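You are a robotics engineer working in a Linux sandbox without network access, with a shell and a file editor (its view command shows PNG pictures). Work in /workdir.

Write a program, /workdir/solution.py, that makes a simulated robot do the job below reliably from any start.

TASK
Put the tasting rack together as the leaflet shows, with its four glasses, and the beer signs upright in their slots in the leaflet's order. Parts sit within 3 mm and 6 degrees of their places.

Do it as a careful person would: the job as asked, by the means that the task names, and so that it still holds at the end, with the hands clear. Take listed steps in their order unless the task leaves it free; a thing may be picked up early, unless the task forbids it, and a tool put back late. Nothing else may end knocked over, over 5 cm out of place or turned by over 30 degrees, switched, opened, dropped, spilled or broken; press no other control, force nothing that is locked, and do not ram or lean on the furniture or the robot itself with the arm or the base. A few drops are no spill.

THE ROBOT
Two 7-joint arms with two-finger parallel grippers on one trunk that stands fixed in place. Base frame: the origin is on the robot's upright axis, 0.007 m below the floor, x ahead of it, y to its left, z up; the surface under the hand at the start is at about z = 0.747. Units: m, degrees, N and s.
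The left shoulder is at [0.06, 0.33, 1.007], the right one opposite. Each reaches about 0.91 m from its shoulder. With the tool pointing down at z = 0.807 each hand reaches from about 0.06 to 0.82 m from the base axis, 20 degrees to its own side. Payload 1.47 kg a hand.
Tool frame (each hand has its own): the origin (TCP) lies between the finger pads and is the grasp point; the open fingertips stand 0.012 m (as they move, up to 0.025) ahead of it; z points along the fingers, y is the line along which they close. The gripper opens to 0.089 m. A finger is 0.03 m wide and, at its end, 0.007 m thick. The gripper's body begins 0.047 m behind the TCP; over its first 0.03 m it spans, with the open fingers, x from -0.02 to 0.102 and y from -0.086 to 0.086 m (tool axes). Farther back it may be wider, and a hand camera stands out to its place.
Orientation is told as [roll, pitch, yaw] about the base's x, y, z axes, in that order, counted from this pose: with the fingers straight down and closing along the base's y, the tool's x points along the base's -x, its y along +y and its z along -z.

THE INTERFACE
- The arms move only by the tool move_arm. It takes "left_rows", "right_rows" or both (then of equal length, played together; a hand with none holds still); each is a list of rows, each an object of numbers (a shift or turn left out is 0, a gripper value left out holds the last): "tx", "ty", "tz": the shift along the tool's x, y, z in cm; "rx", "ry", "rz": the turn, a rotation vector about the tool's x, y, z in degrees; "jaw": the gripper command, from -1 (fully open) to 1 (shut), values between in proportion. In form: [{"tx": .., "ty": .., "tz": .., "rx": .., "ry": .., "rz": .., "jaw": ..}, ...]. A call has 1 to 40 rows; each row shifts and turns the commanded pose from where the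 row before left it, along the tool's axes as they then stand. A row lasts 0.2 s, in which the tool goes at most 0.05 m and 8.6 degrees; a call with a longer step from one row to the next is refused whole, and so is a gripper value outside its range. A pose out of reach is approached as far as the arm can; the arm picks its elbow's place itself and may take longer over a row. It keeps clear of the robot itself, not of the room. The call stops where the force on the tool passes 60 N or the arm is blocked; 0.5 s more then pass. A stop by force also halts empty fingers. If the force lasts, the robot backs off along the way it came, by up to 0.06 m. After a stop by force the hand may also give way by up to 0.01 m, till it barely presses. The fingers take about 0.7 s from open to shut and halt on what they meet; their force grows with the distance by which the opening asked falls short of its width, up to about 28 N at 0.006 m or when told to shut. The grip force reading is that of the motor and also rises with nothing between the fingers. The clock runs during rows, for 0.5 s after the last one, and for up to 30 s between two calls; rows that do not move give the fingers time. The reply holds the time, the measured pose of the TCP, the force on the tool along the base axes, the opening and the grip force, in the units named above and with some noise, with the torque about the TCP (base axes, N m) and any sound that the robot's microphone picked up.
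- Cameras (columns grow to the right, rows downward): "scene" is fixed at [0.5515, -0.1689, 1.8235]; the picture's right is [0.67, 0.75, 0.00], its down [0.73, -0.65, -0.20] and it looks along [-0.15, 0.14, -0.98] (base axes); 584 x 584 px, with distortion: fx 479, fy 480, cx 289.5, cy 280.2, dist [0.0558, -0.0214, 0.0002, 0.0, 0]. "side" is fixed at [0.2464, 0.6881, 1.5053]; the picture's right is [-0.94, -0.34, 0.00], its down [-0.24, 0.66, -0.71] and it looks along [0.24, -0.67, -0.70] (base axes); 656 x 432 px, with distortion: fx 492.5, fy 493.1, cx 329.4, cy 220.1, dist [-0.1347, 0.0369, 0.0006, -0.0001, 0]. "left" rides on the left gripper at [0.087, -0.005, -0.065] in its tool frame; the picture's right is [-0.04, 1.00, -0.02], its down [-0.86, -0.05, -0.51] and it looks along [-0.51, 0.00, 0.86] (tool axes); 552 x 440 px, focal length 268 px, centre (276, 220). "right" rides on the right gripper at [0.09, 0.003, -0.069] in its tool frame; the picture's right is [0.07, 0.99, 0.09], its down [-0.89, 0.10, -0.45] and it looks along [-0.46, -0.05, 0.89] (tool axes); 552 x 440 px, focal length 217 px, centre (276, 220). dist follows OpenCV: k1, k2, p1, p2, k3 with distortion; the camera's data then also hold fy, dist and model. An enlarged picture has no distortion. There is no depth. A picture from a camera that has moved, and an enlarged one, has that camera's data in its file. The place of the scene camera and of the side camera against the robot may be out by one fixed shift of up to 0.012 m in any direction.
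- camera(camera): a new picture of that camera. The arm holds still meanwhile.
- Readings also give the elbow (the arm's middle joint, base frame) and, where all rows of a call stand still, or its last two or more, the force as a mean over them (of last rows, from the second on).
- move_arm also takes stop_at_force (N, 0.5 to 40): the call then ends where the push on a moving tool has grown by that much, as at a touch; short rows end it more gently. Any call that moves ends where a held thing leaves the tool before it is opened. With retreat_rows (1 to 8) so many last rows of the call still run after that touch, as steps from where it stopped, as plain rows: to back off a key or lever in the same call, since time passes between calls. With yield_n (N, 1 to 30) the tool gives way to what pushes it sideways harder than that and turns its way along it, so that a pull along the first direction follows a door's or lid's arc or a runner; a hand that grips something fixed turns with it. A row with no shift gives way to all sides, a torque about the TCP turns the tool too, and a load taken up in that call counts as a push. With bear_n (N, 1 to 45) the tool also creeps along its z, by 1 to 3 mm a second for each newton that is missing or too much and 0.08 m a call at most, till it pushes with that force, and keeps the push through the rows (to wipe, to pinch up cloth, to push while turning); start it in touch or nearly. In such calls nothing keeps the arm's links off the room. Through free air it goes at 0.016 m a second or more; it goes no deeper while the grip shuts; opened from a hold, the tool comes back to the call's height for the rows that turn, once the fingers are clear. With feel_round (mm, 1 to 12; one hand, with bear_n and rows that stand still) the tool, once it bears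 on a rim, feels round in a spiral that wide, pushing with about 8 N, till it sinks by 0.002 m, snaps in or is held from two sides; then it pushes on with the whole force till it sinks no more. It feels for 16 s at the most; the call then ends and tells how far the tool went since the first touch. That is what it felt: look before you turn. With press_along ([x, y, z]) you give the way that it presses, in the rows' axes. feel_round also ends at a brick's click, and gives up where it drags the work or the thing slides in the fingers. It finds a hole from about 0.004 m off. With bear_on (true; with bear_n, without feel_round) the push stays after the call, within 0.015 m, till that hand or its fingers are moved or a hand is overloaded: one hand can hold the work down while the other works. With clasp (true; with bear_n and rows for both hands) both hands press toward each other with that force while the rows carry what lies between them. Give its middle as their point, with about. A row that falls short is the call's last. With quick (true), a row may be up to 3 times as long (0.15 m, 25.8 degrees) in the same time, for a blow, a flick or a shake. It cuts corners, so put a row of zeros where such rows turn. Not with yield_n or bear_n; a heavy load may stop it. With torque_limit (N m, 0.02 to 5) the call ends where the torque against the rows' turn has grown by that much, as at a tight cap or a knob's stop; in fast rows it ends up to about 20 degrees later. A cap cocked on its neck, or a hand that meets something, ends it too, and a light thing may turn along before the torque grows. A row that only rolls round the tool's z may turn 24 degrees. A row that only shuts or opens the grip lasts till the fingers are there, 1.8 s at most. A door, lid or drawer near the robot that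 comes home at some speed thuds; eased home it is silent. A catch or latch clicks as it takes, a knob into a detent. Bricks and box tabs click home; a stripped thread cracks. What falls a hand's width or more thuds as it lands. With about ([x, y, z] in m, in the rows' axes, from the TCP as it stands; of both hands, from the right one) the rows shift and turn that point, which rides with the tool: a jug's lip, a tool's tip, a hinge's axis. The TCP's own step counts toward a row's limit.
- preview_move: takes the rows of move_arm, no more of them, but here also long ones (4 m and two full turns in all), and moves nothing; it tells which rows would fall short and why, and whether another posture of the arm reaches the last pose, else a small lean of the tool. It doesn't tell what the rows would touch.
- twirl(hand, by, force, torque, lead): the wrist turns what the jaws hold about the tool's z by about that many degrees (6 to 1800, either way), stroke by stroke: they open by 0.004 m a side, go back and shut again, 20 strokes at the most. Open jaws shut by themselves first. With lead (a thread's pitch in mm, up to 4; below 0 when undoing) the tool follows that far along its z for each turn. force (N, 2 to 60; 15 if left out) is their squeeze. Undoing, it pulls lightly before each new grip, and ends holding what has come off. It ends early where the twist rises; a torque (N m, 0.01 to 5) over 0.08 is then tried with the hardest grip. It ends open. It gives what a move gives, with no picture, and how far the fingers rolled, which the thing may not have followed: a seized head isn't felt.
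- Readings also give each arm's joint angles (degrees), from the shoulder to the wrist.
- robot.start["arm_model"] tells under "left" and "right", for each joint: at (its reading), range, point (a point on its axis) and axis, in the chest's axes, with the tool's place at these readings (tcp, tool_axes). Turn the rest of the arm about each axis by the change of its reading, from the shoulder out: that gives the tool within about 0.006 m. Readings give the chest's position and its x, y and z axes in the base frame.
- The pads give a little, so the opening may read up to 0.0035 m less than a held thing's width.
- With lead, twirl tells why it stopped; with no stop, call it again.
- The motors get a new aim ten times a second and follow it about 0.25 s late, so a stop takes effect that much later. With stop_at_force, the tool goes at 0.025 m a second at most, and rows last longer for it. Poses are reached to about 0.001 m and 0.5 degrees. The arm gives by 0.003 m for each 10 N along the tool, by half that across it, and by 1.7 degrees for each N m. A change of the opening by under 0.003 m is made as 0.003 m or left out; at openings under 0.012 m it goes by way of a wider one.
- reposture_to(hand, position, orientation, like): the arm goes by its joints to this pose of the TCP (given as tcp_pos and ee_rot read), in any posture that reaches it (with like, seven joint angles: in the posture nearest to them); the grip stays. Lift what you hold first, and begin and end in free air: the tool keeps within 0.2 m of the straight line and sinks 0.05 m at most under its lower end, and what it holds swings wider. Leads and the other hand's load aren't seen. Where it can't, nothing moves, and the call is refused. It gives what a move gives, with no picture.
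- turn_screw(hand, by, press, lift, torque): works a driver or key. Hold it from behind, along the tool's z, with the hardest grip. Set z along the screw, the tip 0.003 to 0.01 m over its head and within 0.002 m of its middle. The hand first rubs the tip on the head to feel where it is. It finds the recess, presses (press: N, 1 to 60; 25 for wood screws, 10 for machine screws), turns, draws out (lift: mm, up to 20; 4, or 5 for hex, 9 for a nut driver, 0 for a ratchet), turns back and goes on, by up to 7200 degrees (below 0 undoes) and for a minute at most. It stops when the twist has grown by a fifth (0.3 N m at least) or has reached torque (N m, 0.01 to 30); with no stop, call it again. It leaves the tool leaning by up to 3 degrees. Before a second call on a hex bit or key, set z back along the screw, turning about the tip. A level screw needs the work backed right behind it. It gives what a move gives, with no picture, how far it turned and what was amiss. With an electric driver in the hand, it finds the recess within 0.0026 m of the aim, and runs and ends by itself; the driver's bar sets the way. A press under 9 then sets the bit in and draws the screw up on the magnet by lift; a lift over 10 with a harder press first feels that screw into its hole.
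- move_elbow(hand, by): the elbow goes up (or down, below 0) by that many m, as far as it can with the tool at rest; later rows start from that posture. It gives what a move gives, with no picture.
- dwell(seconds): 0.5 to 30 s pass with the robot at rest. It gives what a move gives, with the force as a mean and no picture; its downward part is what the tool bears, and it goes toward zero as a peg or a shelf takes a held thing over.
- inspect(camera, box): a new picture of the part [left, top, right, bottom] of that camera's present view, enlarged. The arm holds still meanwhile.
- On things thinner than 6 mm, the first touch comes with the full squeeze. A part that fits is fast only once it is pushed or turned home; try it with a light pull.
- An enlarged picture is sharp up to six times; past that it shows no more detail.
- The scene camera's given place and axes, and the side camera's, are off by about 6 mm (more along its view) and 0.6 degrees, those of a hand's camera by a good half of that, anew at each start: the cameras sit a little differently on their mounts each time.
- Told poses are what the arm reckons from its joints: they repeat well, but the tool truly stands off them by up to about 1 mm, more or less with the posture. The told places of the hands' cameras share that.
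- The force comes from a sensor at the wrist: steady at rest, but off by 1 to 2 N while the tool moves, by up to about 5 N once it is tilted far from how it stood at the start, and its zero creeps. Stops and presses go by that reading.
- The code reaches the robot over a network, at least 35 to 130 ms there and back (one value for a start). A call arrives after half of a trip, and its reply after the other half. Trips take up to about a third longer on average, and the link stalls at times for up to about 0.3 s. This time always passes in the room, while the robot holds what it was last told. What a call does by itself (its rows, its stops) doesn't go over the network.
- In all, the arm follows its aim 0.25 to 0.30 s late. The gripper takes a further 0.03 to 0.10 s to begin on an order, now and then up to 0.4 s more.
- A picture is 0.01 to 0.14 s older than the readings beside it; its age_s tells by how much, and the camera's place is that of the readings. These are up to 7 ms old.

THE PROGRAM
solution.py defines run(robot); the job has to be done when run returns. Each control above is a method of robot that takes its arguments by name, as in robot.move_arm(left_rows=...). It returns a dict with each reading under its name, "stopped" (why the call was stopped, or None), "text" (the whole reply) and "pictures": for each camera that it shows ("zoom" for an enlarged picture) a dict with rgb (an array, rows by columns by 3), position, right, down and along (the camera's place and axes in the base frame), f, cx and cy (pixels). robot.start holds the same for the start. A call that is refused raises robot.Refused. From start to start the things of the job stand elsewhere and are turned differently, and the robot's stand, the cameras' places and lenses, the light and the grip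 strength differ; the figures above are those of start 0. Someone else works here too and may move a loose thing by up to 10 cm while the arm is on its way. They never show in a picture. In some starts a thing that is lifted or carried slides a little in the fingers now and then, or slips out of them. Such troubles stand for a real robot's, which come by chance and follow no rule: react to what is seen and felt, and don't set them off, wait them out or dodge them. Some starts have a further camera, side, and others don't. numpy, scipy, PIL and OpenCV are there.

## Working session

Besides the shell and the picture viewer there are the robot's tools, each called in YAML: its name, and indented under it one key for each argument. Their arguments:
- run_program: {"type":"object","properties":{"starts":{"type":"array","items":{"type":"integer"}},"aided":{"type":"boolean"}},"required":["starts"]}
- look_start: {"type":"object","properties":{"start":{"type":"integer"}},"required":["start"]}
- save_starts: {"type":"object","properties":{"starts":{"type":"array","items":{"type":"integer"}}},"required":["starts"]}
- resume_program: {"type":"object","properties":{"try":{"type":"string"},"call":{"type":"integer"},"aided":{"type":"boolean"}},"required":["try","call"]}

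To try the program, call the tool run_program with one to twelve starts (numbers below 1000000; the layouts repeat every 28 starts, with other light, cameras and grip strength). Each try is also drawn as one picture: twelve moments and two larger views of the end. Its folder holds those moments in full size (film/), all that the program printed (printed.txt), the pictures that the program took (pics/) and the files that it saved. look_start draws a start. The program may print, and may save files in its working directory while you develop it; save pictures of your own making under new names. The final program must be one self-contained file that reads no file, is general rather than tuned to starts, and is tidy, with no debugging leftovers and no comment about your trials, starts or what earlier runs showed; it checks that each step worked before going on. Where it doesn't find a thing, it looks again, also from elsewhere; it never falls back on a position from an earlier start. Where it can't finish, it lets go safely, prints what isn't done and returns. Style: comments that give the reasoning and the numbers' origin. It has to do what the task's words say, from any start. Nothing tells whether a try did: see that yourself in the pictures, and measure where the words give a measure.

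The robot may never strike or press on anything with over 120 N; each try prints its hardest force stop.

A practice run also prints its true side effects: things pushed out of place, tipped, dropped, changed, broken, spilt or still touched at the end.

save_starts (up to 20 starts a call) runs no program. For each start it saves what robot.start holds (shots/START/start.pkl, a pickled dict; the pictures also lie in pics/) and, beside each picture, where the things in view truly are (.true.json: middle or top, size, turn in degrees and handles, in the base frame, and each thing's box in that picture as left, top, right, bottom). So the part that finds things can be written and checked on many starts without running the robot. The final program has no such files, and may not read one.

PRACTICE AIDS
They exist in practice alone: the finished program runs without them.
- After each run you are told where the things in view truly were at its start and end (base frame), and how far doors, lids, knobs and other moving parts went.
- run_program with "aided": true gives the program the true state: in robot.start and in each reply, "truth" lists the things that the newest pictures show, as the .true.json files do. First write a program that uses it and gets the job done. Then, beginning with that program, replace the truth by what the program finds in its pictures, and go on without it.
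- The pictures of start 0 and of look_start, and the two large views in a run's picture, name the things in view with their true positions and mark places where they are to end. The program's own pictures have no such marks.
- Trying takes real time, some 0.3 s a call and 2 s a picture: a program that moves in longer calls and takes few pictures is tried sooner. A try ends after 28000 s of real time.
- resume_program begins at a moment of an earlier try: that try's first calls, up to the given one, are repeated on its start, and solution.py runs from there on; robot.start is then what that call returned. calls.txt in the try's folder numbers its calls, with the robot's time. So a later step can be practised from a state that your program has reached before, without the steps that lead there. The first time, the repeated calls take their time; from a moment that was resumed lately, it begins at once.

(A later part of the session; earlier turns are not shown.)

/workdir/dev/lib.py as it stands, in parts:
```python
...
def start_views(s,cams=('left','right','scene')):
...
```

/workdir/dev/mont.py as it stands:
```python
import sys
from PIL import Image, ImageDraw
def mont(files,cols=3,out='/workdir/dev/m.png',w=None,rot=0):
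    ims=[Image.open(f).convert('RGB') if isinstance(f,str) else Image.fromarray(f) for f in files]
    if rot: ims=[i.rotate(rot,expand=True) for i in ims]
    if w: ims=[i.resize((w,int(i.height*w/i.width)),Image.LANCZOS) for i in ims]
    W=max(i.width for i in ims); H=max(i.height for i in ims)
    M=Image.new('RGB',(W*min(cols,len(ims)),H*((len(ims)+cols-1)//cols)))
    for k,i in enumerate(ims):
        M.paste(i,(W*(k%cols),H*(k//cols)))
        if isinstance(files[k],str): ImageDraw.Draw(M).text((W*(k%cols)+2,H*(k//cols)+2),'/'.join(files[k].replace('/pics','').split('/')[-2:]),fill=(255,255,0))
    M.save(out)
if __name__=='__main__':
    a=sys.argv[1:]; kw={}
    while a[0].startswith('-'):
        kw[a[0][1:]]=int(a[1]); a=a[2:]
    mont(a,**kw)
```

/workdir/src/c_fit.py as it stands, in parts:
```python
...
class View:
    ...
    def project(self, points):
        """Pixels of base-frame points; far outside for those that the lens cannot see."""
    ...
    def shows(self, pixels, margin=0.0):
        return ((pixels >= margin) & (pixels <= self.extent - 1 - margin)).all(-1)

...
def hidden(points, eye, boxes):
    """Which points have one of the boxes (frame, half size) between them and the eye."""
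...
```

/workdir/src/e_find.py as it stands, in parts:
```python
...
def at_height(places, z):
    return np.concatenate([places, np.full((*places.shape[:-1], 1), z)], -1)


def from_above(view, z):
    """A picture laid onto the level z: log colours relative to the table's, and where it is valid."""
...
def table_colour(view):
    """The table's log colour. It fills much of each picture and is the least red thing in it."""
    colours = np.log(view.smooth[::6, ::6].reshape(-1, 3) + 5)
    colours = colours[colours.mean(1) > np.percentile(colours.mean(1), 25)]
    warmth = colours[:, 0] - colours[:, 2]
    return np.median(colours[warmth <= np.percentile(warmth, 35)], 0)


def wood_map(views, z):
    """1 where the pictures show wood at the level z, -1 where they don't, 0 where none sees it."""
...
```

```bash
cd /workdir && cat src/e_find.py dev/lib.py dev/t4.py dev/t5.py
```

```text
# ---------------------------------------------------------------------------
# Finding things whose place is not known yet
# ---------------------------------------------------------------------------

CELL = 0.004
# The table is mapped over all that the arms can reach, and a little more.
GROUND = np.stack(np.meshgrid(np.arange(0.05, 1.2, CELL), np.arange(-0.9, 0.95, CELL), indexing="ij"), -1)
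ON_TABLE = spread(1, 1, 0, 0, 0, 1)                    # the ways in which a thing can slide


def at_height(places, z):
    return np.concatenate([places, np.full((*places.shape[:-1], 1), z)], -1)


def from_above(view, z):
    """A picture laid onto the level z: log colours relative to the table's, and where it is valid."""
    points = at_height(GROUND, z)
    pixels = view.project(points)
    seen = view.shows(pixels)
    coarse = hidden(points[::2, ::2].reshape(-1, 3), view.T[:3, 3], view.screens)
    coarse = cv2.dilate(coarse.reshape(points[::2, ::2].shape[:2]).astype(np.uint8), np.ones((3, 3)))
    seen &= cv2.resize(coarse, seen.shape[::-1], interpolation=cv2.INTER_NEAREST) == 0
    return np.log(view.colours(pixels) + 5) - table_colour(view), seen


def table_colour(view):
    """The table's log colour. It fills much of each picture and is the least red thing in it."""
    colours = np.log(view.smooth[::6, ::6].reshape(-1, 3) + 5)
    colours = colours[colours.mean(1) > np.percentile(colours.mean(1), 25)]
    warmth = colours[:, 0] - colours[:, 2]
    return np.median(colours[warmth <= np.percentile(warmth, 35)], 0)


def wood_map(views, z):
    """1 where the pictures show wood at the level z, -1 where they don't, 0 where none sees it."""
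    total, count = 0.0, 0
    for view in views:
        colour, seen = from_above(view, z)
        # Wood is redder than the table, or much brighter where a lamp glares on it.
        red = colour[..., 0] - colour[..., 1]
        glare = colour.mean(-1)
        total += np.clip(np.maximum((red - 0.25) / 0.08, (glare - 0.6) / 0.2), -1, 1) * seen
        count += seen
    return (total / np.maximum(count, 1)).astype(np.float32)


def stamp(body):
    """A flat thing from above: above 0 on it, below 0 round it and in its holes."""
    reach = np.arange(-72, 73) * CELL / body.size.mm
    grid = np.stack(np.meshgrid(reach, reach, indexing="ij"), -1)
    inside = np.any([(np.abs(grid - centre[:2]) < half[:2]).all(-1) for centre, half in body.shape.solids], 0)
    around = cv2.dilate(inside.astype(np.uint8), np.ones((9, 9))) > 0
    for centre, radius, *_ in body.shape.rings:
        inside &= norm(grid - centre[:2]) > radius
    around &= ~inside
    return (inside / inside.sum() - around / around.sum()).astype(np.float32) / 2


def distinct(guesses, count, apart, turned=np.inf):
    """The best few of the (score, frame) guesses that are not the same guess."""
    kept = []
    for score, T in sorted(guesses, key=lambda guess: -guess[0]):
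        steps = [six_of(inverse(other) @ T) for _, other in kept]
        if all(norm(step[:3]) > apart or norm(step[3:]) > turned for step in steps):
            kept.append((score, T))
            if len(kept) == count:
                break
    return kept


def stamp_guesses(wood, body, z, period):
    """The level frames at which a flat thing's stamp fits the wood best."""
    pattern, guesses = stamp(body), []
    for degrees in range(0, period, 3):
        turned = cv2.warpAffine(pattern, cv2.getRotationMatrix2D((72, 72), degrees, 1), pattern.shape)
        score = cv2.filter2D(wood, -1, turned, borderType=cv2.BORDER_CONSTANT)
        best = np.unravel_index(score.argmax(), score.shape)
        guesses.append((score[best], flat([*GROUND[best], z], degrees * DEG)))
    return distinct(guesses, 5, 0.04, 15 * DEG)


def shaded(views, bodies):
    """The pictures, with what these bodies cover counted as unseen."""
    copies = [copy.copy(view) for view in views]
    for view in copies:
        view.screens = view.screens + [(T, half + 0.004) for body in bodies for T, half in body.solids()]
    return copies


def leaflet_guess(views, table_z):
    """The frame and the size at which the sheet covers bright paper and ends with it."""
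    half, high = SHEET[0] / 2, SHEET[1]
    across, up = np.linspace(-half + 12, half - 12, 12), np.linspace(14, high - 50, 6)
    paper = [(x, y) for x in across for y in (14, 160, 243)] + [(x, y) for x in across[[0, -1]] for y in up]
    other = [(x, y) for x in across for y in (-14, high + 14)] + [(x, y) for x in (-half - 14, half + 14) for y in up]
    other += [(x, 67) for x in (-70, -45, -20, 5, 75, 105, 135, 165)] + [(-170, 201)]   # the dark drawings
    spots = np.array(paper + other, float)
    expected = np.r_[np.full(len(paper), 0.5 / len(paper)), np.full(len(other), -0.5 / len(other))]
    # Paper is far brighter than the table even in blue, unlike wood and the walls.
    maps = [np.clip(((np.log(view.smooth + 5) - table_colour(view))[..., 2] - 0.3) / 0.15, -1, 1) for view in views]

    def rate(crowd):
        x, y, yaw, mm = crowd.T[..., None]
        right, back = spots[:, 0] * mm, spots[:, 1] * mm * np.cos(SHEET_LEAN)
        points = np.stack([x + right * np.cos(yaw) - back * np.sin(yaw), y + right * np.sin(yaw) + back * np.cos(yaw),
                           table_z + 0.005 + back * np.tan(SHEET_LEAN)], -1)
        score = 0.0
        for view, bright in zip(views, maps):
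            pixels = np.rint(view.project(points)).astype(int)
            shown = view.shows(pixels)
            column, row = (pixels * shown[..., None]).transpose(2, 0, 1)
            score += (bright[row, column] * (shown & view.clear()[row, column])) @ expected
        return score

    # It faces the robot (yaw -90 degrees), give or take 50.
    rng = np.random.default_rng(0)
    crowd = rng.uniform([0.4, -0.6, -140 * DEG, 0.8 * MM], [1.0, 0.6, -40 * DEG, 1.15 * MM], (15000, 4))
    scatter = np.array([0.03, 0.03, 6 * DEG, 0.06 * MM])
    for _ in range(12):
        best = crowd[np.argsort(-rate(crowd))[:50]]
        crowd = np.r_[best, np.repeat(best, 20, 0) + rng.normal(size=(1000, 4)) * scatter]
        scatter *= 0.8
    x, y, yaw, mm = np.median(best, 0)
    return flat([x, y, table_z + 0.005], yaw) @ turn(X * SHEET_LEAN), mm


def table_box(views, z):
    """A tall box over the table's top. The room's walls may begin right at its edges."""
    votes = 0
    for view in views:
        colour, seen = from_above(view, z)
        plain = (np.abs(colour[..., 0] - colour[..., 2]) < 0.2) & (colour.mean(-1) > -0.6)
        votes += seen * np.where(plain, 2, -1)          # a shadow in one picture does not end the table
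    mask = cv2.morphologyEx((votes > 0).astype(np.uint8), cv2.MORPH_OPEN, np.ones((7, 7)))
    _, labels, stats, _ = cv2.connectedComponentsWithStats(mask)
    places = GROUND[labels == 1 + stats[1:, cv2.CC_STAT_AREA].argmax()]
    centre, size, degrees = cv2.minAreaRect(places.astype(np.float32))
    if abs(wrap(degrees, 180)) > 45:
        size, degrees = size[::-1], degrees + 90
    return flat([*centre, z], wrap(degrees, 180) * DEG), np.array([size[0] / 2, size[1] / 2, 2.0])


def scan(view, body, shifts):
    """How well the picture's edges match the body after each of these small shifts.

    Returns the summed match and the share of the outline that is in sight.
    """
    bare = copy.copy(view)
    bare.screens, bare.extent, bare.centre = [], view.extent + 400, view.centre + 200
    points, _, normals = outline(bare, body, piece=7)
    if len(points) < 8:
        return np.zeros(len(shifts)), np.zeros(len(shifts))
    some = slice(None, None, len(points) // 64 + 1)
    heading = np.rint(np.arctan2(normals[some, 1], normals[some, 0]) / np.pi * 12).astype(int) % 12
    pixels = np.rint(view.project(apply(body.T, points[some]) + shifts[:, None])).astype(int)
    shown = view.shows(pixels)
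    column, row = (pixels * shown[..., None]).transpose(2, 0, 1)
    shown &= view.clear()[row, column]
    return (view.edge_field()[heading, row, column] * shown).mean(1), shown.mean(1)


def scan_guesses(views, body, poses, middle, radius, free, count, slack=3):
    """The best frames for a body that rests in one of `poses`, within `radius` of `middle`.

    The outline changes with the place, so the ground is scanned in tiles of 6 cm. The pictures
    may disagree by `slack` steps of 2.5 mm. `free` tells at which places the body could be.
    """
    step, side = 0.0025, 24
    tiles = int(np.ceil(2 * radius / (step * side)))
    line = (np.arange(tiles * side) - (tiles * side - 1) / 2) * step
    places = np.stack(np.meshgrid(line, line, indexing="ij"), -1) + middle[:2]
    probe, guesses = copy.copy(body), []
    for pose in poses:
        allowed = free(at_height(places, pose[2, 3]))
        match, sight = np.zeros((2, len(views), *allowed.shape), np.float32)
        for i, j in itertools.product(range(0, tiles * side, side), repeat=2):
            tile = np.s_[i:i + side, j:j + side]
            if allowed[tile].any():
                centre = places[tile].mean((0, 1))
                probe.T = frame([*centre, pose[2, 3]], pose[:3, :3])
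                shifts = at_height(places[tile] - centre, 0.0).reshape(-1, 3)
                for k, view in enumerate(views):
                    match[k][tile], sight[k][tile] = np.reshape(scan(view, probe, shifts), (2, side, side))
        match = sum(cv2.dilate(layer, np.ones((slack, slack))) + 0.2 * layer for layer in match) / 1.2
        score = match / (sight.sum(0) + 0.7) * allowed
        peaks = np.argwhere((score == cv2.dilate(score, np.ones((9, 9)))) & (score > 0))
        for i, j in sorted(peaks.tolist(), key=lambda peak: -score[tuple(peak)])[:3 * count]:
            guesses.append((score[i, j], frame([*places[i, j], pose[2, 3]], pose[:3, :3])))
    return distinct(guesses, count, 0.03, 30 * DEG)
import glob,pickle,sys,json,time
sys.path.insert(0,'/workdir/dev')
from mont import mont
from summ import truth
from rect import loadpic
for _f in sorted(glob.glob('/workdir/src/[a-z]_*.py')): exec(compile(open(_f).read(),_f,'exec'))
np.set_printoptions(precision=4,suppress=True,linewidth=160)
def draw(view,bodies,others=(),gam=0.7,up=1):
    im=(255*(view.rgb/255.)**gam).astype(np.uint8)
    if up>1: im=cv2.resize(im,None,fx=up,fy=up,interpolation=cv2.INTER_CUBIC)
    for b in bodies:
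        e=Edges(view,b,[*bodies,*others],12)
        for p,m in zip(e.pixels,e.matched()):
            q=((p+0.5)*up-0.5)*16
            cv2.circle(im,(int(q[0]),int(q[1])),18,(0,255,0) if m else (255,0,0),-1,cv2.LINE_AA,4)
    return im
def mmdeg(T):
    s=six_of(T); return np.round(np.r_[s[:3]/MM,s[3:]/DEG],2)
def tool_of(r,h): return frame(r[h+'_tcp_pos'],Rotation.from_euler('xyz',r[h+'_ee_rot'],degrees=True).as_matrix())@FINGERS_DOWN
def start_views(s,cams=('left','right','scene')):
    d=pickle.load(open(f'/workdir/shots/{s}/start.pkl','rb')); V=[]
    for c in cams:
        scr=[]
        for h in ('left','right'):
            T=tool_of(d,h); S=np.array(d['arm_model'][h]['point'][0])+d['chest position']
            scr+=finger_boxes(T,OPEN)+palm_boxes(T)+([] if h==c else camera_boxes(T)+Posture(S,T,np.array(d[h+'_elbow'])).boxes())
        V.append(View(d['pictures'][c],Error(),screens=scr))
    return V
exec(open('/workdir/dev/lib.py').read())
ims=[]
for s in range(int(sys.argv[1]),int(sys.argv[2])):
    V=start_views(s); TR=truth(s); t0=time.time(); size=Size(0.98*MM); z=0.742; o=f'{s:2d}'
    lf=Body('leaflet',leaflet_shape(),Size()); lf.T,lf.size.mm=leaflet_guess(V,z)
    t=[t for t in TR if 'leaflet' in t['name']]
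    if t:
        t=t[0]; e=mmdeg(inverse(flat(t['centre'],t['yaw']*DEG)@shift(y=-t['size'][1]/2))@lf.T@turn(-X*SHEET_LEAN)); o+=' L(%.0f %.0f %.0f s%.2f)'%(e[0],e[1],e[5],lf.size.mm*448/t['size'][0])
    known=[lf]
    for n,sh,per,h in (('paddle',paddle_shape(),360,.018),('block',block_shape(),180,.018),('rail',rail_shape(),180,.022)):
        b=Body(n,sh,size); G=stamp_guesses(wood_map(shaded(V,known),z+h),b,z+h,per); b.T=G[0][1]; known.append(b)
        t=[t for t in TR if n in t['name']]
        if t:
            t=t[0]; e=mmdeg(inverse(flat(t['centre'],t['yaw']*DEG)@shift(-.04*(n=='paddle')))@b.T); o+=' %s(%.0f %.0f %.0f|%.2f %.2f)'%(n[0],e[0],e[1],wrap(e[5],per),G[0][0],G[1][0])
    tb=table_box(shaded(V,[lf]),z); o+=' T(%.2f %.2f %.0f yR%.2f)'%(*tb[1][:2]*2,yaw_of(tb[0])/DEG,apply(tb[0],[-.3,-tb[1][1],0])[1])
    print(o,'%.1fs'%(time.time()-t0),flush=True)
exec(open('/workdir/dev/lib.py').read())
ims=[]
for s in map(int,sys.argv[1:]):
    V=start_views(s); z=0.76
    for v in V:
        w=wood_map([v],z); c,seen=from_above(v,z); print(s,np.exp(table_colour(v))-5, np.median(c[60:160,110:340][seen[60:160,110:340]],0))
        ims.append(np.clip(np.dstack([(c[...,0]-c[...,1])*300+60,c.mean(-1)*120+80,w*100+100])*seen[...,None],0,255).astype(np.uint8)[::-1,::-1])
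mont(ims,cols=3)
```

View /workdir/start0/pics/000_scene.png

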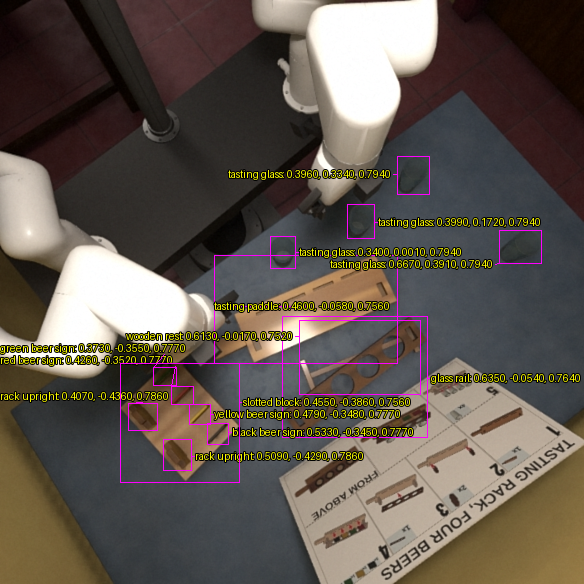

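View /workdir/start0/pics/000_side.png

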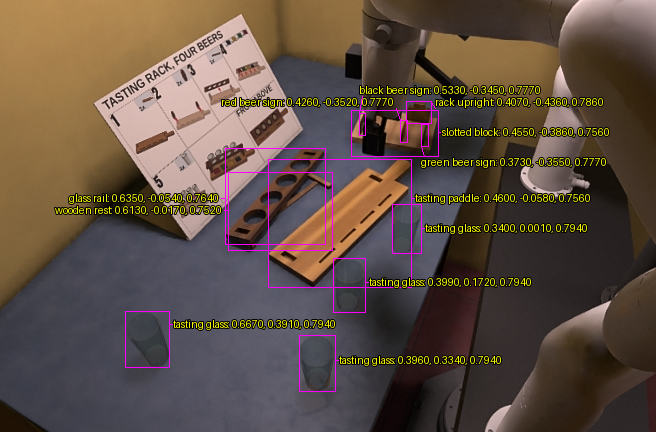

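```bash
cd /workdir && cat dev/mont.py dev/summ.py dev/base.py solution.py; cat shots/0/pics/000_scene.true.json | head -c 3500; ls shots/0/pics
```

```text
import sys
from PIL import Image, ImageDraw
def mont(files,cols=3,out='/workdir/dev/m.png',w=None,rot=0):
    ims=[Image.open(f).convert('RGB') if isinstance(f,str) else Image.fromarray(f) for f in files]
    if rot: ims=[i.rotate(rot,expand=True) for i in ims]
    if w: ims=[i.resize((w,int(i.height*w/i.width)),Image.LANCZOS) for i in ims]
    W=max(i.width for i in ims); H=max(i.height for i in ims)
    M=Image.new('RGB',(W*min(cols,len(ims)),H*((len(ims)+cols-1)//cols)))
    for k,i in enumerate(ims):
        M.paste(i,(W*(k%cols),H*(k//cols)))
        if isinstance(files[k],str): ImageDraw.Draw(M).text((W*(k%cols)+2,H*(k//cols)+2),'/'.join(files[k].replace('/pics','').split('/')[-2:]),fill=(255,255,0))
    M.save(out)
if __name__=='__main__':
    a=sys.argv[1:]; kw={}
    while a[0].startswith('-'):
        kw[a[0][1:]]=int(a[1]); a=a[2:]
    mont(a,**kw)
import json,glob,pickle,sys,numpy as np
def truth(s):
    T={}
    for f in glob.glob(f'/workdir/shots/{s}/pics/*.true.json'):
        for t in json.load(open(f))['things']:
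            T[(t['name'],tuple(t.get('centre',t.get('top'))))]=t
    return sorted(T.values(),key=lambda t:t['name'])
if __name__=='__main__':
  for s in range(40):
    d=pickle.load(open(f'/workdir/shots/{s}/start.pkl','rb'))
    print('==',s,list(d['pictures']),d['left_tcp_pos'],d['right_tcp_pos'],[d['pictures'][c]['f'] for c in ('left','right')],d['pictures']['scene']['position'])
    o=''
    for t in truth(s):
        o+=f" {t['name'].split()[-1] if 'sign' not in t['name'] else t['name'][0]}({t['centre'][0]:.2f},{t['centre'][1]:.2f},{t['yaw']:.0f})"
    print(o)
import numpy as np, cv2, pickle
from scipy.spatial.transform import Rotation as Rot
R0=np.diag([-1.,1.,-1.])
def rpy(r,p,y): return Rot.from_euler('xyz',[r,p,y],degrees=True).as_matrix()@R0
class Bot:
    def __init__(s,robot):
        s.r=robot; s.last=robot.start; s.n=0
    def pose(s,h):
        return np.array(s.last[h+'_tcp_pos']), rpy(*s.last[h+'_ee_rot'])
    def rows(s,h,way,jaw=None,step=0.045,turn=8.0):
        p,R=s.pose(h); rows=[]
        for (q,Q) in way:
            q=np.array(q,float); Q=R if Q is None else Q
            rv=Rot.from_matrix(R.T@Q).as_rotvec()
            n=max(1,int(np.ceil(max(np.linalg.norm(q-p)/step,np.degrees(np.linalg.norm(rv))/turn))))
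            d=(q-p)/n; dR=Rot.from_rotvec(rv/n).as_matrix()
            for i in range(n):
                t=R.T@d*100; r=np.degrees(rv/n)
                row=dict(tx=t[0],ty=t[1],tz=t[2],rx=r[0],ry=r[1],rz=r[2])
                if jaw is not None: row['jaw']=jaw
                rows.append({k:float(v) for k,v in row.items()}); R=R@dR
            p=q
        return rows
    def go(s,h,q,Q=None,jaw=None,step=0.045,**kw):
        rows=s.rows(h,[(q,Q)],jaw,step)
        for i in range(0,len(rows),40):
            s.last=s.r.move_arm(**{h+'_rows':rows[i:i+40]},**kw)
        print('go',h,np.round(q,4),'->',s.last[h+'_tcp_pos'],s.last[h+'_ee_rot'],s.last[h+'_ft_force'],s.last[h+'_width'],s.last['stopped'],s.last['time'])
        return s.last
    def zoom(s,cam,pic,P,mag):
        d=np.array(P)-pic['position']; z=d@pic['along']
        u=pic['cx']+pic['f']*(d@pic['right'])/z; v=pic['cy']+pic['f']*(d@pic['down'])/z
        H,W=pic['rgb'].shape[:2]; w,h=W/mag/2,H/mag/2
        u=np.clip(u,w,W-w); v=np.clip(v,h,H-h)
        r=s.r.inspect(camera=cam,box=[int(u-w),int(v-h),int(u+w),int(v+h)])
        z=r['pictures']['zoom']

        return z
import itertools

import cv2
import numpy as np
from scipy.spatial.transform import Rotation

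MM = 0.001
DEG = np.pi / 180
X, Y, Z = np.eye(3)


# ---------------------------------------------------------------------------
# Frames (4 x 4 matrices; metres and radians throughout)
# ---------------------------------------------------------------------------

def frame(position=(0, 0, 0), rotation=None):
    T = np.eye(4)
    T[:3, 3] = position
    if rotation is not None:
        T[:3, :3] = rotation
    return T


def shift(x=0.0, y=0.0, z=0.0):
    return frame((x, y, z))


def turn(vector):
    return frame(rotation=Rotation.from_rotvec(vector).as_matrix())


def flat(position, yaw):
    """A level frame at this position."""
    return frame(position) @ turn(Z * yaw)


def nudge(six):
    """The frame of a shift (first three) and a rotation vector (last three)."""
    return frame(six[:3]) @ turn(six[3:])


def six_of(T):
    return np.r_[T[:3, 3], Rotation.from_matrix(T[:3, :3]).as_rotvec()]


def inverse(T):
    return frame(-T[:3, :3].T @ T[:3, 3], T[:3, :3].T)


def apply(T, points):
    return np.asarray(points) @ T[:3, :3].T + T[:3, 3]


def yaw_of(T):
    return np.arctan2(T[1, 0], T[0, 0])


def lean_of(T):
    """The angle between a frame's z and the vertical."""
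    return np.arccos(np.clip(T[2, 2], -1, 1))


def wrap(angle, period=2 * np.pi):
    return (angle + period / 2) % period - period / 2


def norm(v):
    return np.linalg.norm(v, axis=-1)


def unit(v):
    return v / np.maximum(norm(v), 1e-12)[..., None]


def dot(a, b):
    return (a * b).sum(-1)


def spread(x, y, z, rx, ry, rz):
    """Standard deviations of a pose along and about its own axes, given in mm and degrees."""
    return np.array([x * MM, y * MM, z * MM, rx * DEG, ry * DEG, rz * DEG])
DOWN=frame(rotation=np.diag([-1.,1,-1]))
def run(robot):
    st={'last':robot.start}
    def meas(): 
        r=st['last']; return frame(r['right_tcp_pos'],Rotation.from_euler('xyz',r['right_ee_rot'],degrees=True).as_matrix())@DOWN
    st['cmd']=meas()
    def go(Ts,tag,**kw):
        rows=[]; C=st['cmd']; M0=meas(); C0=C
        for T in Ts:
            d=six_of(inverse(C)@T); n=max(1,int(np.ceil(max(norm(d[:3])/.045,norm(d[3:])/(8*DEG))))); P=C
            for i in range(1,n+1):
                Q=C@nudge(d*i/n); s=six_of(inverse(P)@Q); P=Q
                rows.append(dict(zip(('tx','ty','tz','rx','ry','rz'),map(float,np.r_[s[:3]*100,s[3:]/DEG]))))
            C=T
        st['last']=robot.move_arm(right_rows=rows,**kw); st['cmd']=C
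        e=six_of(inverse(C)@meas()); e2=six_of(inverse(M0@inverse(C0)@C)@meas())
        f=lambda e:' '.join('%5.2f'%v for v in np.r_[e[:3]/MM,e[3:]/DEG])
        print('%-8s'%tag,f(e),'| rel',f(e2),st['last']['time'],st['last']['stopped'])
    P=lambda x,y,z,a: flat([x,y,z],a*DEG)@DOWN
    for T in (P(.45,-.3,.92,-90),P(.5,.1,.86,-180),P(.48,-.08,.85,-90)):
        go([T],'long'); go([T],'still'); 
        go([shift(z=.003)@T,T],'3mm')
        go([shift(z=.006)@T,T],'6mm')
        go([shift(z=.012)@T,T],'12mm')
        go([shift(z=.012)@T,T,T,T],'12mm+2')
        for k in range(3):
            T=shift(y=.0003)@T; go([shift(z=.003)@T,T],'3mm+.3')
        T=shift(z=-.01)@T; go([T],'force',stop_at_force=5)
        T=shift(z=-.0015)@T; go([T],'1.5')
        T=shift(z=-.0015)@T; go([T],'1.5')
{"time_s": 0.0, "things": [{"name": "tasting paddle", "centre": [0.46, -0.058, 0.756], "size": [0.422, 0.113, 0.019], "yaw": -108.0, "tilt": 0, "foot_top_z": [0.747, 0.765], "box": [214, 255, 397, 363]}, {"name": "rack upright", "centre": [0.407, -0.436, 0.786], "size": [0.012, 0.06, 0.068], "yaw": 94.0, "tilt": 0, "foot_top_z": [0.752, 0.82], "box": [128, 403, 157, 430]}, {"name": "rack upright", "centre": [0.509, -0.429, 0.786], "size": [0.012, 0.06, 0.068], "yaw": 92.0, "tilt": 0, "foot_top_z": [0.752, 0.82], "box": [163, 439, 191, 470]}, {"name": "glass rail", "centre": [0.635, -0.054, 0.764], "size": [0.34, 0.06, 0.012], "yaw": -95.0, "tilt": 10, "foot_top_z": [0.747, 0.781], "box": [282, 316, 427, 437]}, {"name": "tasting glass", "centre": [0.34, 0.001, 0.794], "size": [0.054, 0.053, 0.095], "yaw": 124.0, "tilt": 0, "foot_top_z": [0.747, 0.842], "box": [270, 236, 295, 268]}, {"name": "tasting glass", "centre": [0.396, 0.334, 0.794], "size": [0.054, 0.053, 0.095], "yaw": 171.0, "tilt":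 0, "foot_top_z": [0.747, 0.842], "box": [397, 156, 429, 194]}, {"name": "tasting glass", "centre": [0.399, 0.172, 0.794], "size": [0.054, 0.053, 0.095], "yaw": -103.0, "tilt": 0, "foot_top_z": [0.747, 0.842], "box": [347, 204, 374, 238]}, {"name": "tasting glass", "centre": [0.667, 0.391, 0.794], "size": [0.054, 0.053, 0.095], "yaw": 123.0, "tilt": 0, "foot_top_z": [0.747, 0.842], "box": [499, 230, 541, 263]}, {"name": "red beer sign", "centre": [0.426, -0.352, 0.777], "size": [0.047, 0.005, 0.043], "yaw": 94.0, "tilt": 0, "foot_top_z": [0.756, 0.799], "box": [171, 386, 193, 404]}, {"name": "green beer sign", "centre": [0.373, -0.355, 0.777], "size": [0.047, 0.005, 0.043], "yaw": 94.0, "tilt": 0, "foot_top_z": [0.756, 0.799], "box": [153, 367, 176, 385]}, {"name": "yellow beer sign", "centre": [0.479, -0.348, 0.777], "size": [0.047, 0.005, 0.043], "yaw": 94.0, "tilt": 0, "foot_top_z": [0.756, 0.799], "box": [189, 404, 210, 424]}, {"name": "black beer sign", "centre": [0.533, -0.345, 0.777], "size": [0.047, 0.005, 0.043], "yaw": 94.0, "tilt": 0, "foot_top_z": [0.756, 0.799], "box": [207, 423, 228, 444]}, {"name": "slotted block", "centre": [0.455, -0.386, 0.756], "size": [0.148, 0.202, 0.019], "yaw": -86.0, "tilt": 0, "foot_top_z": [0.747, 0.765], "box": [120, 363, 239, 482]}, {"name": "wooden rest", "centre": [0.613, -0.017, 0.752], "size": [0.251, 0.074, 0.011], "yaw": -110.0, "tilt": 0, "foot_top_z": [0.747, 0.758], "box": [299, 320, 420, 394]}]}000_left.json
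000_left.png
000_left.true.json
000_right.json
000_right.png
000_right.true.json
000_scene.json
000_scene.png
000_scene.true.json
000_side.json
000_side.png
000_side.true.json
```

```bash
cd /workdir && ls runs/003_start0/pics runs/004_start0/pics | head -80; python3 dev/mont.py -cols 2 shots/2/pics/000_left.png shots/2/pics/000_right.png shots/13/pics/000_left.png shots/13/pics/000_right.png
```

```text
runs/003_start0/pics:
000_left.json
000_left.png
000_right.json
000_right.png
000_scene.json
000_scene.png
000_side.json
000_side.png
003_right.json
003_right.png
004_zoom.json
004_zoom.png
005_side.json
005_side.png
006_zoom.json
006_zoom.png
009_zoom.json
009_zoom.png
010_zoom.json
010_zoom.png
011_zoom.json
011_zoom.png
012_zoom.json
012_zoom.png
014_right.json
014_right.png
015_zoom.json
015_zoom.png
016_zoom.json
016_zoom.png
019_right.json
019_right.png
020_zoom.json
020_zoom.png

runs/004_start0/pics:
000_left.json
000_left.png
000_right.json
000_right.png
000_scene.json
000_scene.png
000_side.json
000_side.png
003_right.json
003_right.png
004_zoom.json
004_zoom.png
005_zoom.json
005_zoom.png
008_right.json
008_right.png
009_zoom.json
009_zoom.png
010_zoom.json
010_zoom.png
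012_right.json
012_right.png
013_zoom.json
013_zoom.png
014_zoom.json
014_zoom.png
017_right.json
017_right.png
018_zoom.json
018_zoom.png
019_zoom.json
019_zoom.png
021_right.json
021_right.png
022_zoom.json
022_zoom.png
023_zoom.json
023_zoom.png
024_zoom.json
024_zoom.png
025_zoom.json
025_zoom.png
027_right.json
```

View /workdir/dev/m.png

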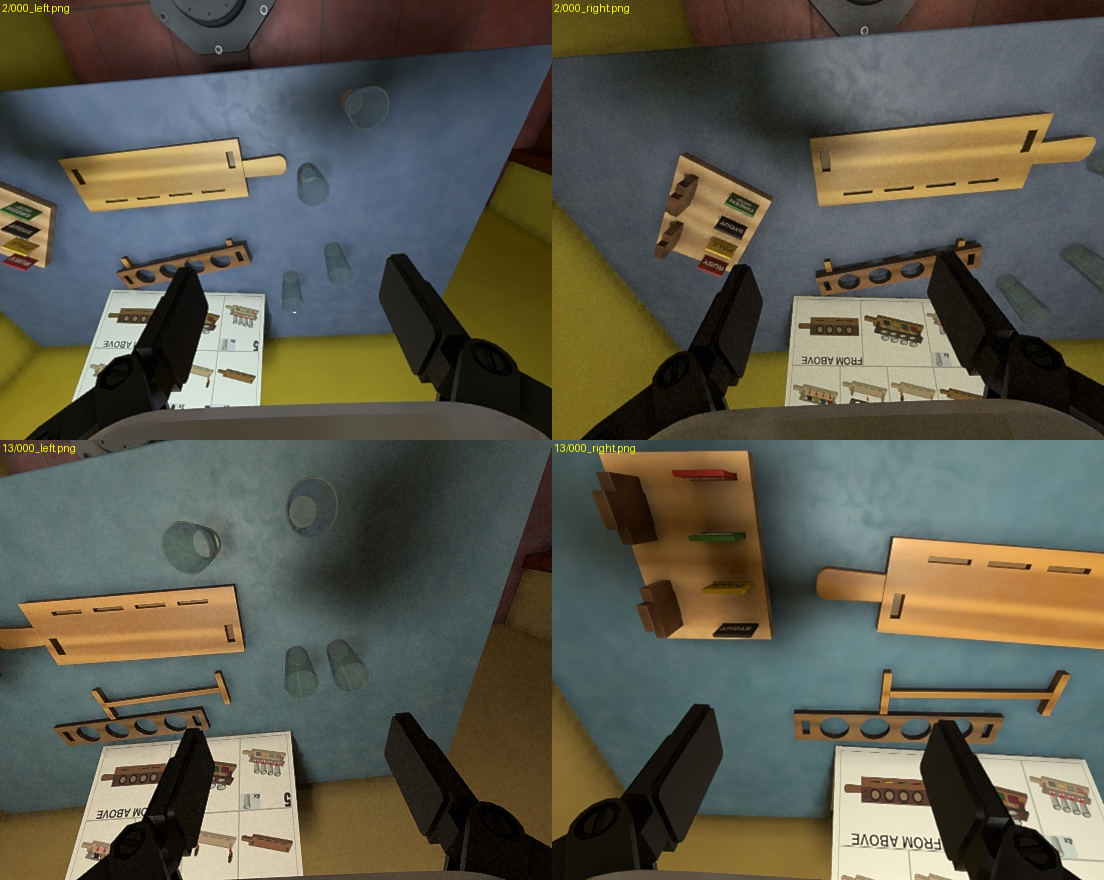

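```bash
cd /workdir && python3 - <<'E'
import re
p='src/e_find.py'; s=open(p).read()
old=s[s.index('def table_colour'):s.index('def wood_map')]
new='''def table_colour(view):
    """The table's log colour: most of the space in front of the robot is bare table."""
    places = np.stack(np.meshgrid(np.linspace(0.28, 0.72, 30), np.linspace(-0.45, 0.55, 60)), -1).reshape(-1, 2)
    points = at_height(places, TABLE_ABOUT)
    pixels = view.project(points)
    pixels = pixels[view.shows(pixels) & ~hidden(points, view.T[:3, 3], view.screens)]
    if len(pixels) < 20:
        return np.median(np.log(view.smooth + 5), (0, 1))
    colours = np.log(view.colours(pixels) + 5)
    warmth = colours[:, 0] - colours[:, 2]
    return np.median(colours[warmth <= np.percentile(warmth, 15) + 0.3], 0)   # without wood and paper


'''
s=s.replace(old,new)
s=s.replace("CELL = 0.004\n","TABLE_ABOUT = 0.742                                    # as told, to within about 1 cm\nCELL = 0.004\n")
open(p,'w').write(s)
E
cat > dev/t5.py <<'E'
exec(open('/workdir/dev/lib.py').read())
ims=[]
for s in map(int,sys.argv[1:]):
    V=start_views(s); z=0.76
    for v in V:
        c,seen=from_above(v,z)
        ims.append(np.clip(np.dstack([(c[...,0]-c[...,1])*300+30,(c[...,0]-c[...,2])*150+30,c.mean(-1)*120+80])*seen[...,None],0,255).astype(np.uint8)[::-1,::-1])
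    ims.append(np.dstack([(wood_map(V,z)*120+128).astype(np.uint8)[::-1,::-1]]*3))
mont(ims,cols=4)
E
python3 dev/t5.py 2 13 17 36; python3 dev/summ.py | grep == | cut -c1-200 | sed "s/\['scene.*'side'\]//" | head -30
```

```text
== 0  [0.381, 0.0903, 1.0799] [0.403, -0.227, 1.0343] [267.6, 217.0] [ 0.5515 -0.1689  1.8235]
== 1  [0.3781, 0.2668, 1.0839] [0.3859, -0.0676, 1.0626] [267.4, 234.5] [0.6604 0.1645 1.7889]
== 2  [0.4113, 0.2117, 1.091] [0.4346, -0.1584, 1.0066] [227.8, 216.5] [ 0.1374 -0.2979  2.0839]
== 3  [0.4132, 0.2085, 1.0407] [0.4257, -0.1823, 1.0657] [238.5, 245.1] [0.8477 0.0428 1.793 ]
== 4  [0.3997, 0.2342, 1.0953] [0.3816, -0.0865, 1.0897] [221.4, 265.3] [0.7005 0.338  1.722 ]
== 5  [0.4154, 0.2037, 1.083] [0.2725, -0.5326, 1.0067] [227.9, 263.9] [ 0.1729 -0.2413  1.8188]
== 6  [0.4604, 0.3728, 1.0241] [0.5132, -0.0946, 1.0064] [220.8, 255.8] [0.8097 0.1935 2.1419]
== 7  [0.4597, 0.2714, 1.0034] [0.4935, -0.1187, 0.9864] [238.7, 223.3] [ 0.3526 -0.1257  1.7959]
== 8  [0.4265, 0.1809, 1.0079] [0.5035, -0.2596, 0.9746] [238.7, 225.5] [0.16   0.1996 2.1028]
== 9  [0.4217, 0.1906, 1.0214] [0.528, -0.2116, 0.99] [215.8, 247.0] [0.7996 0.0243 1.7546]
== 10  [0.4904, 0.2374, 0.9821] [0.4536, -0.0925, 0.9874] [216.0, 217.2] [0.5611 0.0186 1.7879]
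== 11  [0.4218, 0.1906, 1.0715] [0.4449, -0.1278, 1.0384] [236.6, 224.5] [ 0.202  -0.2856  2.0659]
== 12  [0.4575, 0.183, 0.993] [0.4199, -0.1954, 1.0616] [226.5, 268.5] [-0.0426  0.101   2.1351]
== 13  [0.4641, 0.4418, 1.0292] [0.5009, -0.0197, 0.9871] [230.9, 260.1] [0.2019 0.0341 1.7139]
== 14  [0.3604, 0.2896, 1.091] [0.4598, -0.0515, 1.0342] [263.5, 220.4] [ 0.6363 -0.0287  1.7842]
== 15  [0.4206, 0.194, 1.0574] [0.4492, -0.1116, 1.0197] [249.0, 245.4] [0.7596 0.1855 1.7919]
== 16  [0.4327, 0.1648, 1.0757] [0.4609, -0.2164, 1.0542] [242.3, 242.9] [ 0.7066 -0.2058  1.8245]
== 17  [0.4358, 0.1557, 1.0161] [0.42, -0.1941, 1.0384] [233.9, 253.8] [0.6357 0.0451 1.8403]
== 18  [0.4411, 0.1398, 1.0204] [0.4322, -0.1662, 1.0635] [220.6, 263.0] [ 0.3702 -0.1861  1.8082]
== 19  [0.4361, 0.155, 1.0455] [0.4963, -0.2826, 1.0173] [230.4, 230.9] [ 0.7824 -0.1818  1.8134]
== 20  [0.4467, 0.1209, 1.0091] [0.4171, -0.2003, 1.0725] [255.6, 236.8] [ 0.7567 -0.3017  2.1768]
== 21  [0.3815, 0.2621, 1.0659] [0.5807, -0.1963, 0.9832] [236.1, 266.7] [ 0.1173 -0.0486  1.8782]
== 22  [0.3919, 0.2468, 1.0845] [0.3856, -0.0706, 1.0629] [253.3, 212.3] [0.5744 0.1362 1.8432]
== 23  [0.4681, 0.4756, 1.0294] [0.4624, 0.0119, 1.0555] [232.8, 244.9] [-0.0832  0.4144  2.1006]
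== 24  [0.4202, 0.1946, 1.05] [0.3657, -0.5885, 1.0617] [225.5, 248.9] [ 0.3843 -0.3011  1.8888]
== 25  [0.4804, 0.3127, 1.0434] [0.3855, -0.0687, 1.0571] [223.6, 215.1] [0.4286 0.4606 1.7872]
== 26  [0.3849, 0.2572, 1.0735] [0.4818, -0.1, 1.0569] [219.9, 258.7] [0.7234 0.079  1.8193]
== 27  [0.4349, 0.1588, 1.0307] [0.4269, -0.1776, 1.068] [240.8, 238.3] [ 0.4412 -0.3179  1.7319]
== 28  [0.4392, 0.1456, 1.0624] [0.408, -0.2826, 1.0327] [234.1, 214.1] [0.1652 0.3086 2.1287]
== 29  [0.4619, 0.2943, 1.0378] [0.3842, -0.0759, 1.0703] [215.6, 222.4] [ 0.1026 -0.2521  2.097 ]
```

View /workdir/dev/m.png

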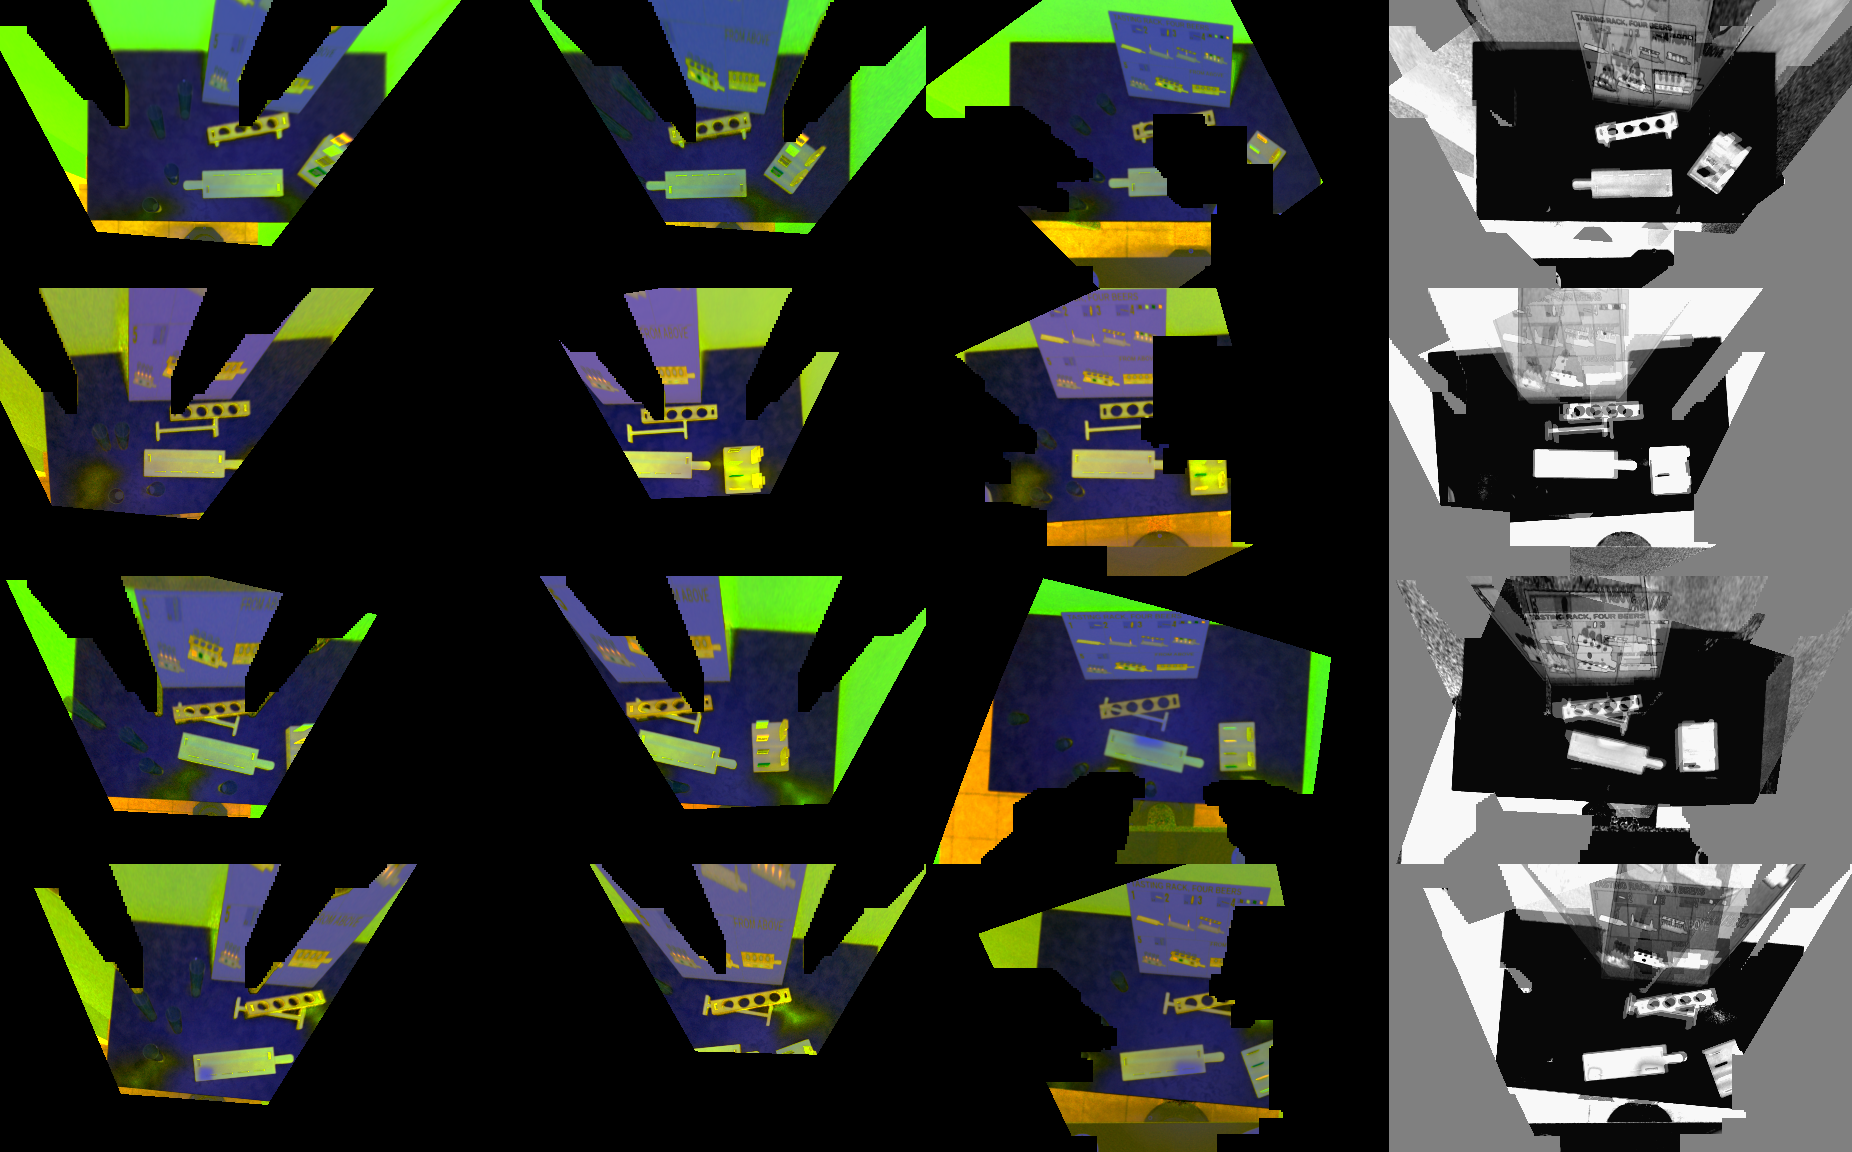

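```bash
cd /workdir && cat runs/004_start0/pics/003_right.json; echo; cat runs/004_start0/pics/004_zoom.json; echo; cat runs/003_start0/pics/005_side.json; echo; cat runs/003_start0/pics/006_zoom.json; echo; python3 - <<'E'
import pickle
for s in (0,5,24,36,23,13):
    d=pickle.load(open(f'/workdir/shots/{s}/start.pkl','rb'))
    print(s,d['left_ee_rot'],d['right_ee_rot'],d['left_joint angles'],d['right_joint angles'],d['left_elbow'],d['right_elbow'],d['right_tcp_pos'])
print(d['arm_model']['right'])
E
```

```text
{"position": [0.389, -0.077, 0.9881], "right": [-0.07, 0.993, -0.0946], "down": [0.8884, 0.1051, 0.4468], "along": [0.4536, -0.0528, -0.8896], "f": 217.0, "cx": 276.0, "cy": 220.0, "age_s": 0.082}
{"position": [0.389, -0.077, 0.9882], "right": [-0.0699, 0.9931, -0.0938], "down": [0.8882, 0.1047, 0.4474], "along": [0.4542, -0.0521, -0.8894], "f": 477.1, "cx": 422.2, "cy": 384.9, "age_s": 0.085}
{"position": [0.2464, 0.6881, 1.5053], "right": [-0.9408, -0.3389, 0.0], "down": [-0.2382, 0.6611, -0.7115], "along": [0.2411, -0.6694, -0.7027], "f": 492.5, "cx": 329.4, "cy": 220.1, "fy": 493.1, "dist": [-0.1347, 0.0369, 0.0006, -0.0001, 0], "model": "radial", "age_s": 0.083}
{"position": [0.2464, 0.6881, 1.5053], "right": [-0.9408, -0.3389, 0.0], "down": [-0.2382, 0.6611, -0.7115], "along": [0.2411, -0.6694, -0.7027], "f": 868.9, "cx": 568.5, "cy": 392.1, "age_s": 0.1}
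0 [0.0, 0.0, 0.1] [0.0, 0.0, 0.1] [47.2, -15.3, -8.9, 114.0, -2.4, 81.1, -141.0] [64.3, -31.3, -37.9, 128.0, -19.0, 78.3, -145.3] [0.0469, 0.3561, 1.3029] [0.039, -0.4491, 1.2789] [0.403, -0.227, 1.0343]
5 [0.1, 0.0, 0.0] [0.0, 0.0, 0.0] [82.3, -32.5, -46.5, 116.3, -23.0, 87.6, -138.4] [-46.7, -36.7, 2.4, 142.6, 1.5, 74.1, 134.8] [0.0809, 0.4611, 1.2741] [-0.03, -0.2321, 1.2729] [0.2725, -0.5326, 1.0067]
24 [0.1, 0.1, 0.0] [0.0, 0.0, 0.0] [72.0, -26.1, -41.8, 121.2, -17.4, 79.4, -143.4] [-43.9, -15.3, 3.2, 117.3, 0.8, 78.0, 139.1] [0.0639, 0.4299, 1.2869] [0.0431, -0.3089, 1.3031] [0.3657, -0.5885, 1.0617]
36 [0.0, 0.0, 0.0] [0.0, 0.0, -0.1] [73.0, -22.9, -42.2, 119.3, -15.5, 78.4, -143.7] [-52.0, 30.5, 73.6, 99.0, -30.4, 73.9, -151.6] [0.071, 0.415, 1.2921] [0.199, -0.4262, 1.2518] [0.5905, -0.2599, 0.9743]
23 [0.0, 0.0, 0.0] [0.0, 0.0, 0.0] [-71.9, -13.4, 47.4, 115.9, 10.2, 73.5, 151.8] [31.0, 9.9, 10.4, 90.5, -1.8, 79.8, -138.4] [0.0859, 0.2861, 1.3002] [0.1419, -0.2699, 1.287] [0.4624, 0.0119, 1.0555]
13 [0.0, 0.0, -0.1] [0.0, 0.0, -0.1] [-59.3, -15.2, 39.1, 118.7, 10.0, 73.4, 155.9] [12.4, 13.9, 25.6, 97.8, -6.3, 69.8, -140.4] [0.0689, 0.2813, 1.3002] [0.1691, -0.283, 1.2801] [0.5009, -0.0197, 0.9871]
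{'at': [12.37, 13.88, 25.64, 97.77, -6.35, 69.8, -140.39], 'range': [[-175.0, 175.0], [-116.0, 118.0], [-175.0, 175.0], [-3.0, 181.0], [-175.0, 175.0], [-95.0, 178.0], [-175.0, 175.0]], 'point': [[0.06, -0.33, 0.0], [0.06, -0.33, 0.0], [0.1287, -0.3149, 0.2844], [0.1687, -0.2829, 0.2731], [0.4424, -0.0678, 0.227], [0.4424, -0.0678, 0.227], [0.501, -0.0194, 0.13]], 'axis': [[0.0, 0.0, 1.0], [-0.2143, 0.9768, 0.0], [0.2343, 0.0514, 0.9708], [-0.6036, 0.7905, 0.1038], [0.7234, 0.5977, -0.3455], [-0.6369, 0.7709, 0.0001], [-0.0002, -0.0001, -1.0]], 'slides': [False, False, False, False, False, False, False], 'tcp': [0.501, -0.0195, -0.0198], 'tool_axes': [[-1.0, 0.0008, 0.0002], [0.0008, 1.0, -0.0001], [-0.0002, -0.0001, -1.0]]}
```

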